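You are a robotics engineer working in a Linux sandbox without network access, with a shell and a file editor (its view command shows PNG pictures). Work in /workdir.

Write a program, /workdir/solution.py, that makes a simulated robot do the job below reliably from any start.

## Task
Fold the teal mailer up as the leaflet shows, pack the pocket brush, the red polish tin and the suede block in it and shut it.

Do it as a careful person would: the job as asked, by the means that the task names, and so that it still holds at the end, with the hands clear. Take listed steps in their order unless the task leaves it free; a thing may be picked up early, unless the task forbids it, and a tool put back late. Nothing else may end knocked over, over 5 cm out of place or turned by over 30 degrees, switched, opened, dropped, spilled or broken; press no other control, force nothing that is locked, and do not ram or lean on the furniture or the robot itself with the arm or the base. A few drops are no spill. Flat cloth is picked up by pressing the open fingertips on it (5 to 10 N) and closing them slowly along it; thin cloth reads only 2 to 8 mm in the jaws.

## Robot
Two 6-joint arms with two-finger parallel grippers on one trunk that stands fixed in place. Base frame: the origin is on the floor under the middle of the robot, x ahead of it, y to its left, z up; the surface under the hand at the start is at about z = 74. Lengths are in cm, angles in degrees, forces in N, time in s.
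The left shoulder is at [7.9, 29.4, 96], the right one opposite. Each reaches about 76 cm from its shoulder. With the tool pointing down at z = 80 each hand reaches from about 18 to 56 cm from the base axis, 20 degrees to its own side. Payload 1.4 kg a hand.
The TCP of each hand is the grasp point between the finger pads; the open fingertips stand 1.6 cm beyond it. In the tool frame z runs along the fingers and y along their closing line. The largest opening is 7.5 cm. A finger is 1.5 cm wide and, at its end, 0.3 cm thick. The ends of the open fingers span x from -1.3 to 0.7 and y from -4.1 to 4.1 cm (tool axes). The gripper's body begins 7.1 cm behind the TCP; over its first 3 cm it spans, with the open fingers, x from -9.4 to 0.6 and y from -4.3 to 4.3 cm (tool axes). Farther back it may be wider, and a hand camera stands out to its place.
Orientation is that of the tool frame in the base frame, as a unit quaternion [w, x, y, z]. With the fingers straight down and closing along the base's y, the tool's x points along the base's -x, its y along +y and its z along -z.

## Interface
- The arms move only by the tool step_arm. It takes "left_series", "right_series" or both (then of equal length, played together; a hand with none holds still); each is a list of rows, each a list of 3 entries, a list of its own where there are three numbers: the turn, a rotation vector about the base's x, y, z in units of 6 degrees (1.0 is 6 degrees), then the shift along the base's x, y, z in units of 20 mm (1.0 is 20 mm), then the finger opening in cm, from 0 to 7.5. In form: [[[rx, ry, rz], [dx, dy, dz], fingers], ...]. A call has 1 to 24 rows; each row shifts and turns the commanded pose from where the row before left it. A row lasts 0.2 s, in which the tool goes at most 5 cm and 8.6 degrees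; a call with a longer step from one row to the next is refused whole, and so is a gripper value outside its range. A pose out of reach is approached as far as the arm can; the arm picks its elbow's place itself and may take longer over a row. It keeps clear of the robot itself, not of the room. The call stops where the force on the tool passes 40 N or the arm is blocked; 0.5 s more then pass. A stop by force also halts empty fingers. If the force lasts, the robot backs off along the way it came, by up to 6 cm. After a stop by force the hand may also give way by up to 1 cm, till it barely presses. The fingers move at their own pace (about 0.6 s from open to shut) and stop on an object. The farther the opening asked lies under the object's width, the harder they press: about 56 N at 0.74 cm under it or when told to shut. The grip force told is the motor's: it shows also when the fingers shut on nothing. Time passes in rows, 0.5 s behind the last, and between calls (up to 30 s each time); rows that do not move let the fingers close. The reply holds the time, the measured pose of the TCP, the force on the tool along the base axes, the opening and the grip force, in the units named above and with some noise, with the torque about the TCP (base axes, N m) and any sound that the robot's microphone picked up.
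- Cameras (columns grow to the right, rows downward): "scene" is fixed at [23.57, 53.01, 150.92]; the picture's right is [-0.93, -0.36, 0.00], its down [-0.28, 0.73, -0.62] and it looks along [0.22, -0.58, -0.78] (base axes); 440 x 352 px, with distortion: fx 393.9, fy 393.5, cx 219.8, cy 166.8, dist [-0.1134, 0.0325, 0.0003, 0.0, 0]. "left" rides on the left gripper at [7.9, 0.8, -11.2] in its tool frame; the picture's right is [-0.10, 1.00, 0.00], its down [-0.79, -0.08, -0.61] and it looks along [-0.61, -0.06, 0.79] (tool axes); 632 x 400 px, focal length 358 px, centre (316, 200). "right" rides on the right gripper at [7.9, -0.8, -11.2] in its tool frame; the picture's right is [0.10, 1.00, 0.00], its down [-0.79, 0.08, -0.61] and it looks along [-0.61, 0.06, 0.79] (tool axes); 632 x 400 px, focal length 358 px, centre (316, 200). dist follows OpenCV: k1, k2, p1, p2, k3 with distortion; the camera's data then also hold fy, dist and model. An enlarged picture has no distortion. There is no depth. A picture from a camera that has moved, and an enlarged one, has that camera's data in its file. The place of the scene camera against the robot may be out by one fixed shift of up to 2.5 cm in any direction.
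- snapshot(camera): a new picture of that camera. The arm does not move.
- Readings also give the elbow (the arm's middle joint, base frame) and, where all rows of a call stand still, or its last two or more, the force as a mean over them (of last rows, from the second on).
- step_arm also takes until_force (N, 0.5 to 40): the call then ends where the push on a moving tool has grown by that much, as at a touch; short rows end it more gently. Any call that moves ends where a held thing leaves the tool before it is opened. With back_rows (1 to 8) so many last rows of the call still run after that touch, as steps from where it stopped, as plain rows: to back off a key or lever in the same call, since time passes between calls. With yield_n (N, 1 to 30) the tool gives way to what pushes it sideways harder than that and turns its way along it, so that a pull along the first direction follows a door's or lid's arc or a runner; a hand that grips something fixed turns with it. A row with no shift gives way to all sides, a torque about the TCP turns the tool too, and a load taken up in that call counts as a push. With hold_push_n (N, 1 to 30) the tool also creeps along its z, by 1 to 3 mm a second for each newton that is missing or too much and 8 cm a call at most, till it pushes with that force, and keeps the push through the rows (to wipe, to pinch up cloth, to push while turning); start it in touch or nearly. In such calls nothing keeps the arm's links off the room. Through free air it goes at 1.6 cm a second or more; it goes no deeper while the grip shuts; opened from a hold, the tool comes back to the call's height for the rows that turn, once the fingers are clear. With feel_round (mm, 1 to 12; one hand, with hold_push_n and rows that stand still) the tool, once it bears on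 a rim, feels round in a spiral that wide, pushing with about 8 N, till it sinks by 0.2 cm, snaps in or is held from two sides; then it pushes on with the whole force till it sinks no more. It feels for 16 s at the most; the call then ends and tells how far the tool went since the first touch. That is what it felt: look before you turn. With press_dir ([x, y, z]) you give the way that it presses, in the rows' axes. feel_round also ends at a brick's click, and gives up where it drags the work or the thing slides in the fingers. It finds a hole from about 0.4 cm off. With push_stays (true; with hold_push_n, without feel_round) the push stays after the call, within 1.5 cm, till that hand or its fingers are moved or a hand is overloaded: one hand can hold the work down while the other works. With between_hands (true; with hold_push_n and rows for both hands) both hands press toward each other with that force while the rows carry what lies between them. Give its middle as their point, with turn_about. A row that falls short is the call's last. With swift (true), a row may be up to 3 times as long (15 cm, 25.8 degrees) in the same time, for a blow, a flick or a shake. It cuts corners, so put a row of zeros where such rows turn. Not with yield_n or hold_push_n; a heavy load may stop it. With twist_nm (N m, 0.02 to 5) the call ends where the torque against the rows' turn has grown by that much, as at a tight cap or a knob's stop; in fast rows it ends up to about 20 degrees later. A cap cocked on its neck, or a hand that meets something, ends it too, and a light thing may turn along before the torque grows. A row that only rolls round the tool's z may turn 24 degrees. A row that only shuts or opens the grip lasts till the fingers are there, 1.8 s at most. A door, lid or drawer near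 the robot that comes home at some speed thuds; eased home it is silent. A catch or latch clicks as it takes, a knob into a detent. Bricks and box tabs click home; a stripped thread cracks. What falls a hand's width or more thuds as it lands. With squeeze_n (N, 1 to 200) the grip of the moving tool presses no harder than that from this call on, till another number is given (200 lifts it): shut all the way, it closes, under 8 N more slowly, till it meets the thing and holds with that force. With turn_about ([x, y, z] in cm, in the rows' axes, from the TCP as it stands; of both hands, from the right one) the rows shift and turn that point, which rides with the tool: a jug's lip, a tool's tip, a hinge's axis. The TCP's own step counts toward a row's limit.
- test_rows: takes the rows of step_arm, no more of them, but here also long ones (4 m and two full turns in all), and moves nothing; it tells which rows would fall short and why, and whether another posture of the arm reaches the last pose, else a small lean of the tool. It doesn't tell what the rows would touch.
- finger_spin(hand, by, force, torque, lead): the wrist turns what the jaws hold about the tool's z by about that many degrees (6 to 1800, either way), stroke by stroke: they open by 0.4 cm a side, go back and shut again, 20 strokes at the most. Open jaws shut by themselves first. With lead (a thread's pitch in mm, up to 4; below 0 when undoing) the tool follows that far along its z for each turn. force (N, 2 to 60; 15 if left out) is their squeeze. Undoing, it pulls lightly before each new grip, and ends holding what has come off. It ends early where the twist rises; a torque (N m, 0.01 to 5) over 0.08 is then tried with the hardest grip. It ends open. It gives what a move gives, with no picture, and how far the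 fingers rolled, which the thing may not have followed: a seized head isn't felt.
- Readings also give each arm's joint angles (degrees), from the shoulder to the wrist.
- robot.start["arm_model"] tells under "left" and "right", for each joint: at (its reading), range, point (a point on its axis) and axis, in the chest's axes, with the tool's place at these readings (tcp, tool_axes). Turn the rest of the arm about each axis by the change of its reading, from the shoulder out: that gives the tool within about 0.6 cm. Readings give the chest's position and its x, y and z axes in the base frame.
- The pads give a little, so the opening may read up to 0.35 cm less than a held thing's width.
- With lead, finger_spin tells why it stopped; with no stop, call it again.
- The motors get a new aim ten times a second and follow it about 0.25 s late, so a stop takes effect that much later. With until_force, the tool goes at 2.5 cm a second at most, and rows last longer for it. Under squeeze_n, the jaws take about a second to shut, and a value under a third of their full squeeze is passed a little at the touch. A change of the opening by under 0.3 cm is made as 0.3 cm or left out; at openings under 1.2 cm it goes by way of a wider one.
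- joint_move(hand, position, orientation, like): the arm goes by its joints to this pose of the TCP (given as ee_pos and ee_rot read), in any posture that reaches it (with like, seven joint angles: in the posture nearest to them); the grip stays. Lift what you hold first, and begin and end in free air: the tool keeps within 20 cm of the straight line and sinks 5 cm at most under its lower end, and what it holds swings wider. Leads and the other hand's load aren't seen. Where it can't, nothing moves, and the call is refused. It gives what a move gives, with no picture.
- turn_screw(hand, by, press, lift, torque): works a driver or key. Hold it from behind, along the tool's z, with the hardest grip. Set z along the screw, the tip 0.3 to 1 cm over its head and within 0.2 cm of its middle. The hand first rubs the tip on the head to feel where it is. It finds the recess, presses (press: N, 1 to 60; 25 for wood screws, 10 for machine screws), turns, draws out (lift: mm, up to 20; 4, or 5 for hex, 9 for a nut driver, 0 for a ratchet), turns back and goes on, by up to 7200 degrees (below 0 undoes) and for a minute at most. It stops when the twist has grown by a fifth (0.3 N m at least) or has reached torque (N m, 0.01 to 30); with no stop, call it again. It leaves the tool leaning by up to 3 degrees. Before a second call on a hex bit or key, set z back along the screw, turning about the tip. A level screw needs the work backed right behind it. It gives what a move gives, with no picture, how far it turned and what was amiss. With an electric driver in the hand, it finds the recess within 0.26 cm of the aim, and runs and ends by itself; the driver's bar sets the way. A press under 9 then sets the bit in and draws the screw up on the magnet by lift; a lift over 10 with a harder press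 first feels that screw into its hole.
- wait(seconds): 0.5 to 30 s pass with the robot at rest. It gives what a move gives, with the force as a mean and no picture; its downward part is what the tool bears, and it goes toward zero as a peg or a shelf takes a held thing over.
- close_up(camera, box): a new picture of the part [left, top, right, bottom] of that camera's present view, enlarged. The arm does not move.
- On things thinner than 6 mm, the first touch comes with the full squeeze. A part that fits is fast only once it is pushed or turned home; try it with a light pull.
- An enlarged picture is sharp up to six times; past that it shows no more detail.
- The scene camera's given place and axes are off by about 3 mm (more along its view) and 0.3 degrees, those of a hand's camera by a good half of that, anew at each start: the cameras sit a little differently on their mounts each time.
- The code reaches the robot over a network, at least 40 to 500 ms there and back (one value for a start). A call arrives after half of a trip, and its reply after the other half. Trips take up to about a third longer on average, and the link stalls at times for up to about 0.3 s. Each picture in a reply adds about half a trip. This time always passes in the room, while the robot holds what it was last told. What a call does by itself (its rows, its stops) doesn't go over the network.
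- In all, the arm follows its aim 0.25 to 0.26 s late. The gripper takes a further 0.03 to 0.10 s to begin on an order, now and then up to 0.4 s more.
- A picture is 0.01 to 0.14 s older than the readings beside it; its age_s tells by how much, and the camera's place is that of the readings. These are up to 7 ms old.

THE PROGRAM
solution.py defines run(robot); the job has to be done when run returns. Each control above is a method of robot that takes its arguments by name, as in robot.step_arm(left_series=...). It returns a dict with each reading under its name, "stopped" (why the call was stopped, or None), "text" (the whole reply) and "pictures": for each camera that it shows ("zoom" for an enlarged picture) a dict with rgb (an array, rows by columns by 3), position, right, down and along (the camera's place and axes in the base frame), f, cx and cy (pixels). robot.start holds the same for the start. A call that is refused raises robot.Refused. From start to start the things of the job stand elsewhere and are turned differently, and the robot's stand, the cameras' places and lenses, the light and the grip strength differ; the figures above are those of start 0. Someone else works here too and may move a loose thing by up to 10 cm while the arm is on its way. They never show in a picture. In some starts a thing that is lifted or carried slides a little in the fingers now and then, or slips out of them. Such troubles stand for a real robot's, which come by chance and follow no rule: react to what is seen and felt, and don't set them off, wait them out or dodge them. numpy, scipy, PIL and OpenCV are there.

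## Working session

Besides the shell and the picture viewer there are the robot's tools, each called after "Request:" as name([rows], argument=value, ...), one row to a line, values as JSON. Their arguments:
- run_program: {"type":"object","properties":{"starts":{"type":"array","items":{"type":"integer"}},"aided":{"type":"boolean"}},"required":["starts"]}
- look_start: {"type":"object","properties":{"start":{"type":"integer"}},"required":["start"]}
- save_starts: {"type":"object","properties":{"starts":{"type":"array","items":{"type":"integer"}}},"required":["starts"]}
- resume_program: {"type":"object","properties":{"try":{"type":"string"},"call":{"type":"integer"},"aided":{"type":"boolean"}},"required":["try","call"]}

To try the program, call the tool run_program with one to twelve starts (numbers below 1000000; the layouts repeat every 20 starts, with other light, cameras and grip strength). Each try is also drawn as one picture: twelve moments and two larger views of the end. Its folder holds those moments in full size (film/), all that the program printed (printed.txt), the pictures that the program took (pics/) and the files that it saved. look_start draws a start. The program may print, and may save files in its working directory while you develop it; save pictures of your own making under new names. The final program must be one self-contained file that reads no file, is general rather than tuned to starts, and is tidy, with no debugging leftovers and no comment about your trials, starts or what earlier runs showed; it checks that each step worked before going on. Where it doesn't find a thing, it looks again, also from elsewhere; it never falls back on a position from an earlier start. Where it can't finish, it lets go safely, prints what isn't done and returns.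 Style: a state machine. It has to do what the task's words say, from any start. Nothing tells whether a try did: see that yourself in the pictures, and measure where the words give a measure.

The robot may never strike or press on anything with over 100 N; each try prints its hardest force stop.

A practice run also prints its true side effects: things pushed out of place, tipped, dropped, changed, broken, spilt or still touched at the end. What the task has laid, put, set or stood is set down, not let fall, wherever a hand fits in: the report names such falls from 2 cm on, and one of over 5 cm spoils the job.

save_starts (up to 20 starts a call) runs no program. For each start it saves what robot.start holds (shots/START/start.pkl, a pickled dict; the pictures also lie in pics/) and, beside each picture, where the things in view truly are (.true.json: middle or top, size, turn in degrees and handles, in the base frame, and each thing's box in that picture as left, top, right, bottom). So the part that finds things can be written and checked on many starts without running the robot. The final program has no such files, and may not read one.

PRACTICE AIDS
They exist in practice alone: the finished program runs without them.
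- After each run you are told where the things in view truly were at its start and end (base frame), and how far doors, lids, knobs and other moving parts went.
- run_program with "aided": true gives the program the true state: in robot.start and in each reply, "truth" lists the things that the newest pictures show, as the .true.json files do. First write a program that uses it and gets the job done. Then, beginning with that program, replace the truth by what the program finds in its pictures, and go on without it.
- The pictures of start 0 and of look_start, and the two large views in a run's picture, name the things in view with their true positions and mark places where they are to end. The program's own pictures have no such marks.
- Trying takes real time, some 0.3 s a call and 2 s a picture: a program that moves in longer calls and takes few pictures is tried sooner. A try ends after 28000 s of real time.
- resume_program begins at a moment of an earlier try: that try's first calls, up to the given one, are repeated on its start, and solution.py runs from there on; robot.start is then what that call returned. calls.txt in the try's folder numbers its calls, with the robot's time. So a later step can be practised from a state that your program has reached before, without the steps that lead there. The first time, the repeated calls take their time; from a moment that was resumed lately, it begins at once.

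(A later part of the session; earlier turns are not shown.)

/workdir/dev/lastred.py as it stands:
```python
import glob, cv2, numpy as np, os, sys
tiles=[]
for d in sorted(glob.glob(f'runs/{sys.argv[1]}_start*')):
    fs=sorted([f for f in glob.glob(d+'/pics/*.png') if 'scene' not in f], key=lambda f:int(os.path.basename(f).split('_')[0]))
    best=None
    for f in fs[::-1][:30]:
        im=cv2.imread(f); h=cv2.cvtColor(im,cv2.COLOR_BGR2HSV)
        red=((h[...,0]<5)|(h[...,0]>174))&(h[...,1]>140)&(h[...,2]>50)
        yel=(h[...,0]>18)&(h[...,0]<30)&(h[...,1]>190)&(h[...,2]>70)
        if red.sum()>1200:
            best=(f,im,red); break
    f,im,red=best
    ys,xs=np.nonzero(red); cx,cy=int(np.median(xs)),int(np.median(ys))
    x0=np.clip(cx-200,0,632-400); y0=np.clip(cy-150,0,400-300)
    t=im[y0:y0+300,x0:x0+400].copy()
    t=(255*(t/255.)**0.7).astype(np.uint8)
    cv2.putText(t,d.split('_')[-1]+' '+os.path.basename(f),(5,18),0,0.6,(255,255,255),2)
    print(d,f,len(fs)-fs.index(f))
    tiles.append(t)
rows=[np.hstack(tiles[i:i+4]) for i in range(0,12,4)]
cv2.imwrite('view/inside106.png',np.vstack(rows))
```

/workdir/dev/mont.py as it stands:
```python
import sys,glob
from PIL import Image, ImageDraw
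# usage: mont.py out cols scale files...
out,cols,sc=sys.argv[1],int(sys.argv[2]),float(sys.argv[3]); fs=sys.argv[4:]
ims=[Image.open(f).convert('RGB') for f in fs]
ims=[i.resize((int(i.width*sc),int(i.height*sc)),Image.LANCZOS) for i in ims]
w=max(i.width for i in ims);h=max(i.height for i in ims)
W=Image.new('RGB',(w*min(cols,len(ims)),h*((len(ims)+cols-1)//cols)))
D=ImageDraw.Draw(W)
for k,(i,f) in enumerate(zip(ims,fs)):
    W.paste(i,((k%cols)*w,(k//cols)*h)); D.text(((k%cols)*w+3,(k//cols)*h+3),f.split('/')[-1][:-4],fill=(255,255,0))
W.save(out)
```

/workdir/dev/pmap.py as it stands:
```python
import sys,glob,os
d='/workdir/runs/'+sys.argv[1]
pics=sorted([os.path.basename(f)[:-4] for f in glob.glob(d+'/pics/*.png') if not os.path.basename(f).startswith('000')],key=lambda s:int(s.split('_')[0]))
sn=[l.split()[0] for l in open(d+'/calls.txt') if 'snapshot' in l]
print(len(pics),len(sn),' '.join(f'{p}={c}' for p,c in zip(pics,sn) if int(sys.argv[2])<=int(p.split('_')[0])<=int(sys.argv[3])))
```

```bash
cd /workdir; sed -i "s/^for d in sorted(glob.glob(f'runs\/{sys.argv\[1\]}_start\*')):/for d in [d for d in sorted(glob.glob(f'runs\/{sys.argv[1]}_start*')) if not d.endswith('403')]:/; s/^rows=/tiles+=[tiles[0]*0]*(12-len(tiles))\nrows=/" dev/lastred.py; python3 dev/lastred.py 123 > /dev/null; for s in 403 437; do awk '{c=substr($4,1,2); if($4=="snapshot")c="S"; else if($4=="step_arm")c="."; else if($4=="joint_move")c="J"; printf "%s%s", ($1%50==1? "\n"$1" t"$2" ":""), c}' runs/123_start$s/calls.txt; echo; done; python3 dev/pmap.py 123_start403 200 400; P=runs/123_start403/pics; python3 dev/mont.py view/a.png 4 0.62 $(ls $P/*.png | grep -v scene | tail -20)
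```

```text
1 t3.4 .SS.SS.SS.SS.SS.SS..S.S.S.S.S..S.S.S.S.S.S........
51 t90.4 ..S..S.S.S..........S.S........S.......S......S..S
101 t200.4 .S.S.S.S.S.S.S..S.S.S.S.S.S.S.S.S.S..........S.S..
151 t295.7 .....S.S................S.S..................S.S..
201 t415.8 ................S.S...............S.S.........S.S.
251 t531.0 S...............S.S.......S.S.S..S.....S.S........
301 t660.2 .S.S.........S.S....

1 t1.4 .SS.SS.SS.SS.SS.SS..S.S.S.S.S.S.S.S..S.S.S.S.S.S.S
51 t68.0 .S.......S........S......S.......S.......S.......S
101 t193.5 .......S.......S.......S..S.S.S.S.S.S.S.S..S.S.S.S
151 t288.4 .S.S.S.S.S.S..........S.S.S.S.......J.....J.S.S.S.
201 t374.2 S..........S.S.S.S..........S.S.......S.S.........
251 t462.7 .......S.S...............S.S.........S.S......J.JS
301 t574.0 .S......J.JS.S.......S.S.........S............S...
351 t698.6 ....S...S......S............S.......S.S......S....
401 t813.7 ........................S.S......S.S..............
451 t920.3 .........J..J.S.S....S..............S.S...........
501 t1037.1 ...S.S..............S.S...S..S.S.S......S..SS.....
551 t1133.3 ....S..S.S.S......S..SS.........S..S.S.S......S..S
601 t1225.8 S........S..S.....S.........S.........S.S.........
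651 t1328.4 .......S.S.............S.S....S.S.S.S.......S.S..S
701 t1420.0 .S.....S..S...S.....wawawa..S.S.
77 77 211_right=175 213_right=177 234_right=196 237_right=198 258_right=217 260_right=219 277_right=235 279_right=237 290_right=247 292_right=249 294_right=251 312_right=267 314_right=269 323_right=277 325_right=279 327_right=281 330_right=284 337_right=290 339_right=292 350_right=302 352_right=304 363_right=314 365_right=316Traceback (most recent call last):
  File "/workdir/dev/lastred.py", line 12, in <module>
    f,im,red=best
    ^^^^^^^^
TypeError: cannot unpack non-iterable NoneType object
```

View /workdir/view/inside106.png

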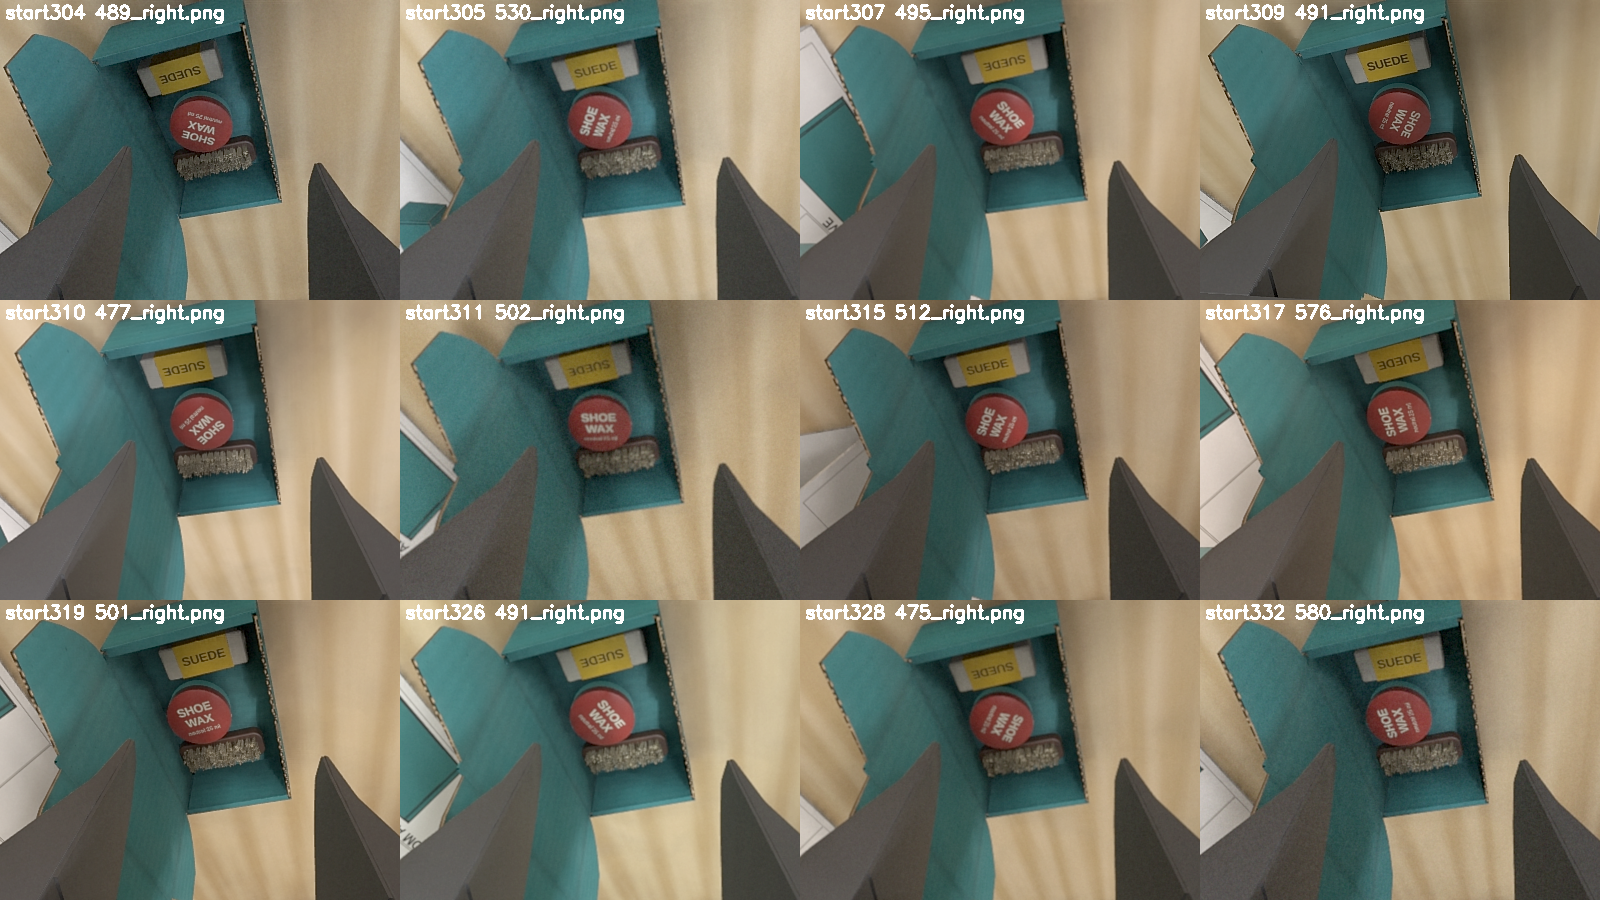

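View /workdir/view/a.png

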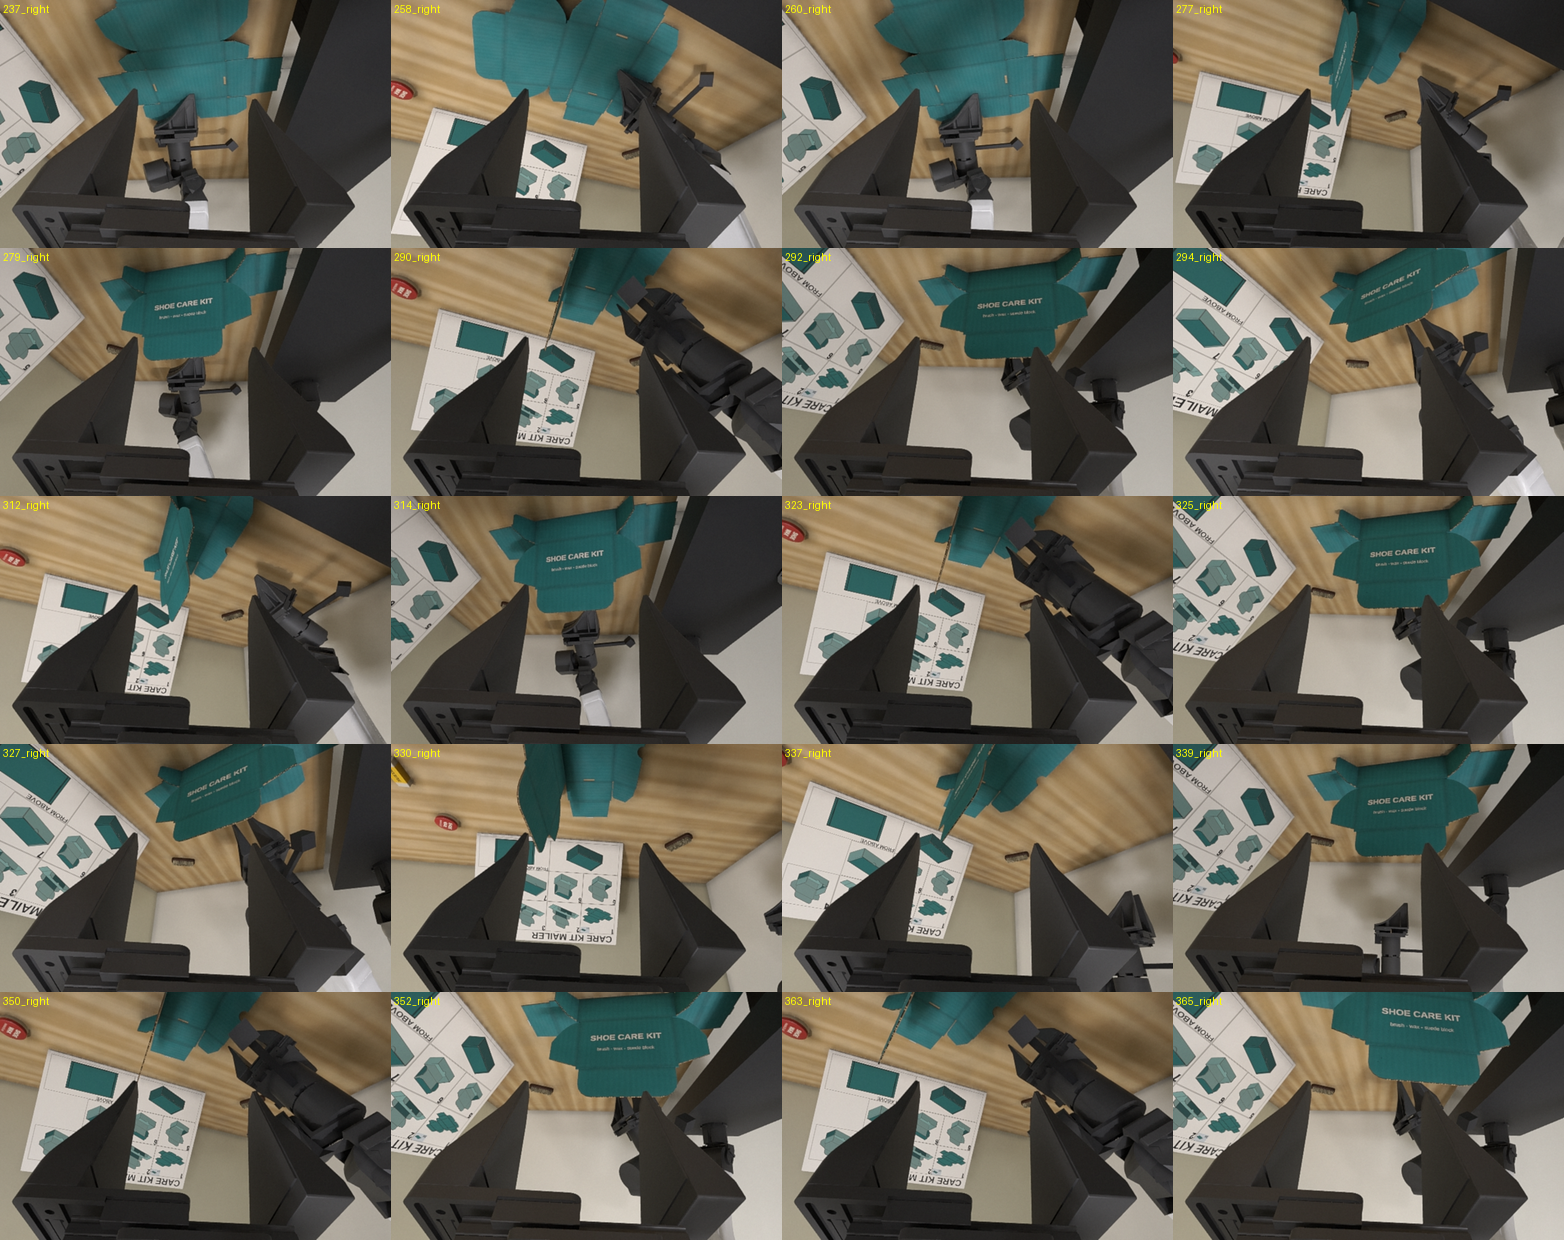

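```bash
cd /workdir && sed -i 's/fs\[::-1\]\[:30\]/fs[::-1][:60]/; s/red.sum()>1200/red.sum()>900/' dev/lastred.py; python3 dev/lastred.py 123 | tail -12; for d in runs/103_* runs/108_*; do n=$(grep -m1 -n "raise_front" $d/trace.txt | cut -d: -f1); echo -n "$d est/true: "; head -$n $d/trace.txt | grep " saw " | grep -o " F=[0-9]*([0-9-]*)" | tail -2 | tr '\n' ' '; head -$n $d/trace.txt | grep -v " saw " | grep -o " F=[0-9]*" | tail -1; done; P=runs/123_start403/pics; python3 dev/mont.py view/a.png 2 1 $P/258_right.png $P/277_right.png $P/290_right.png $P/337_right.png
```

```text
runs/123_start400 runs/123_start400/pics/636_right.png 6
runs/123_start401 runs/123_start401/pics/476_right.png 22
runs/123_start402 runs/123_start402/pics/573_right.png 6
runs/123_start407 runs/123_start407/pics/600_right.png 6
runs/123_start409 runs/123_start409/pics/544_left.png 18
runs/123_start410 runs/123_start410/pics/498_right.png 24
runs/123_start413 runs/123_start413/pics/558_left.png 13
runs/123_start414 runs/123_start414/pics/495_right.png 33
runs/123_start416 runs/123_start416/pics/490_right.png 31
runs/123_start418 runs/123_start418/pics/598_right.png 6
runs/123_start437 runs/123_start437/pics/763_right.png 6
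runs/103_start60 est/true:  F=8(7)  F=9(9)  F=9
runs/103_start61 est/true:  F=10(9)  F=12(12)  F=12
runs/103_start62 est/true:  F=18(17)  F=20(18)  F=28
runs/103_start63 est/true:  F=13(10)  F=13(12)  F=12
runs/103_start64 est/true:  F=9(11)  F=5(11)  F=11
runs/103_start65 est/true:  F=10(9)  F=11(12)  F=12
runs/103_start69 est/true:  F=11(8)  F=13(11)  F=11
runs/103_start72 est/true:  F=17(17)  F=20(18)  F=28
runs/103_start73 est/true:  F=9(9)  F=12(11)  F=11
runs/103_start74 est/true:  F=6(6)  F=9(9)  F=9
runs/103_start76 est/true:  F=5(4)  F=8(8)  F=8
runs/103_start78 est/true:  F=8(10)  F=5(10)  F=10
runs/108_start209 est/true:  F=12(9)  F=11(11)  F=11
runs/108_start250 est/true:  F=9(9)  F=10(11)  F=11
```

View /workdir/view/inside106.png

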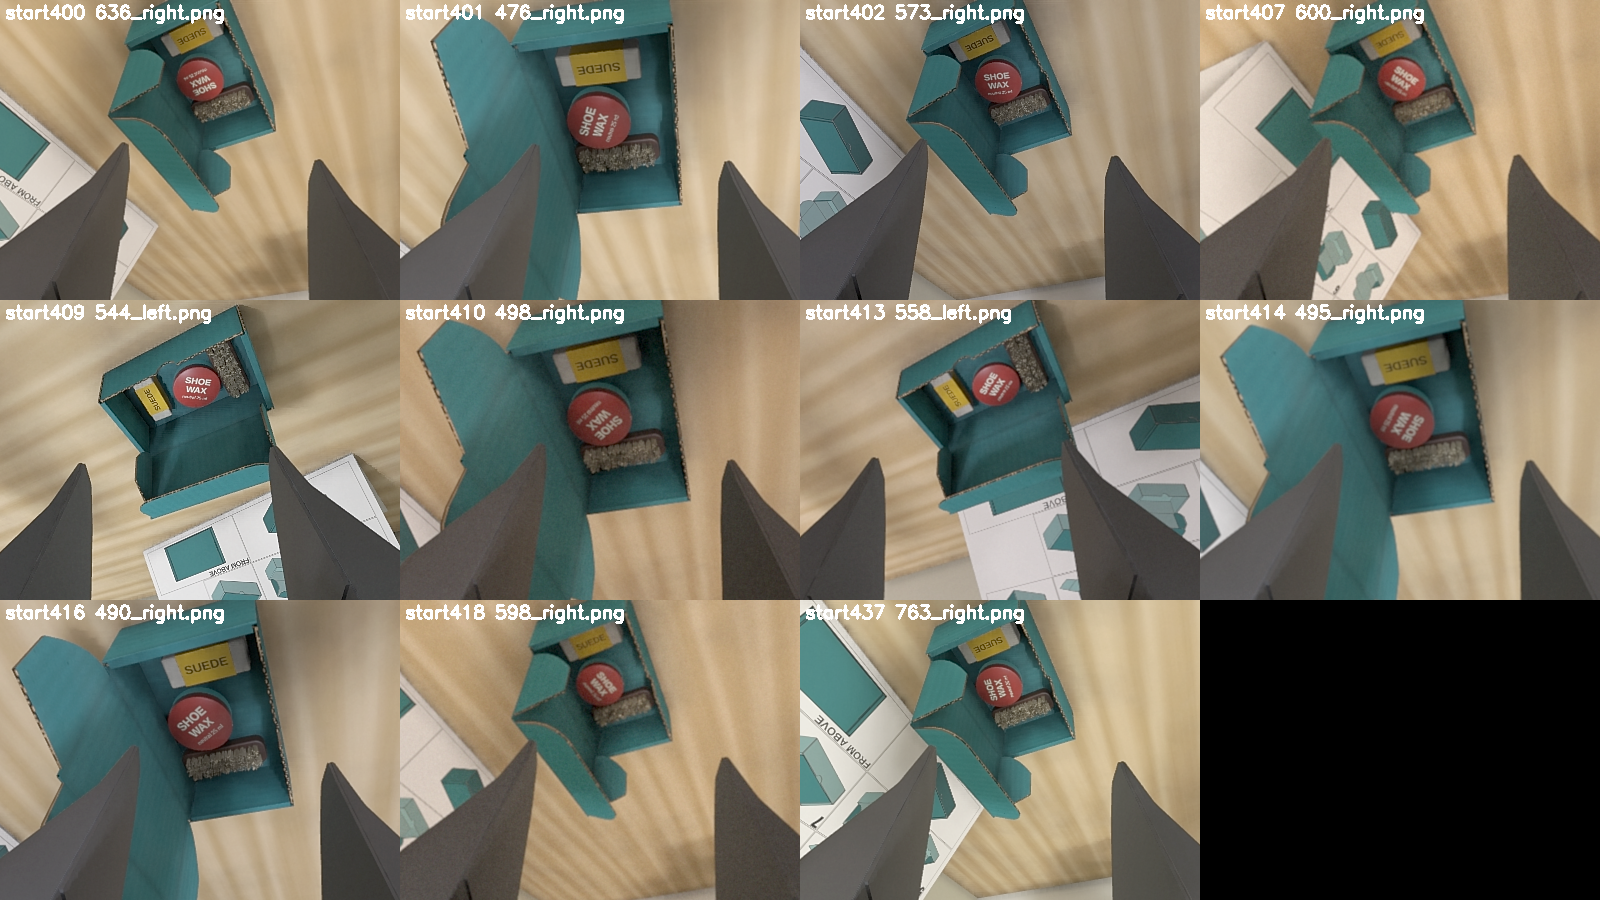

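View /workdir/view/a.png

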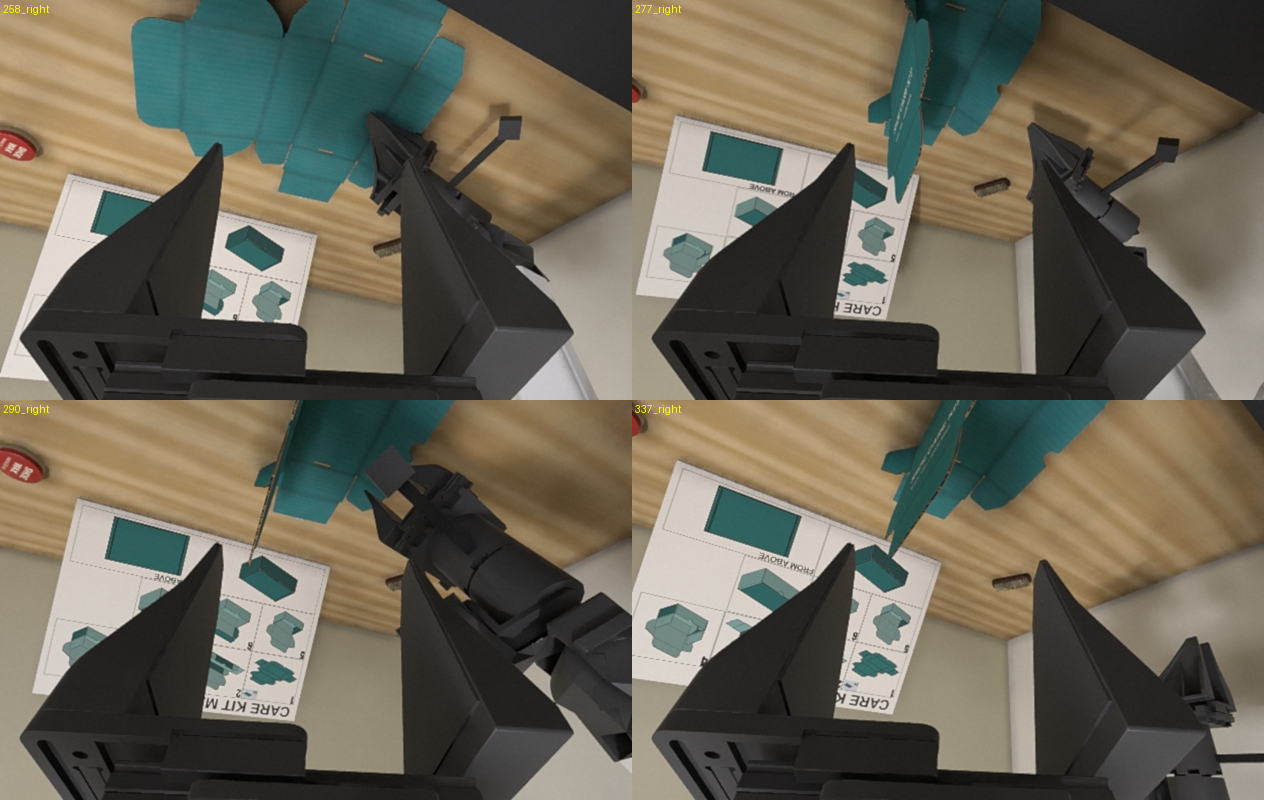

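```bash
cd /workdir && cmp solution.py dev/final_123.py && echo same && python -m py_compile solution.py && wc -l solution.py && grep -nE "open\(|pickle|np\.load|imread|imwrite|truth|\.save\(" solution.py | head; grep -niE "#.*(start [0-9]|trial|earlier run|debug)" solution.py | head
```

```text
same
2661 solution.py
```

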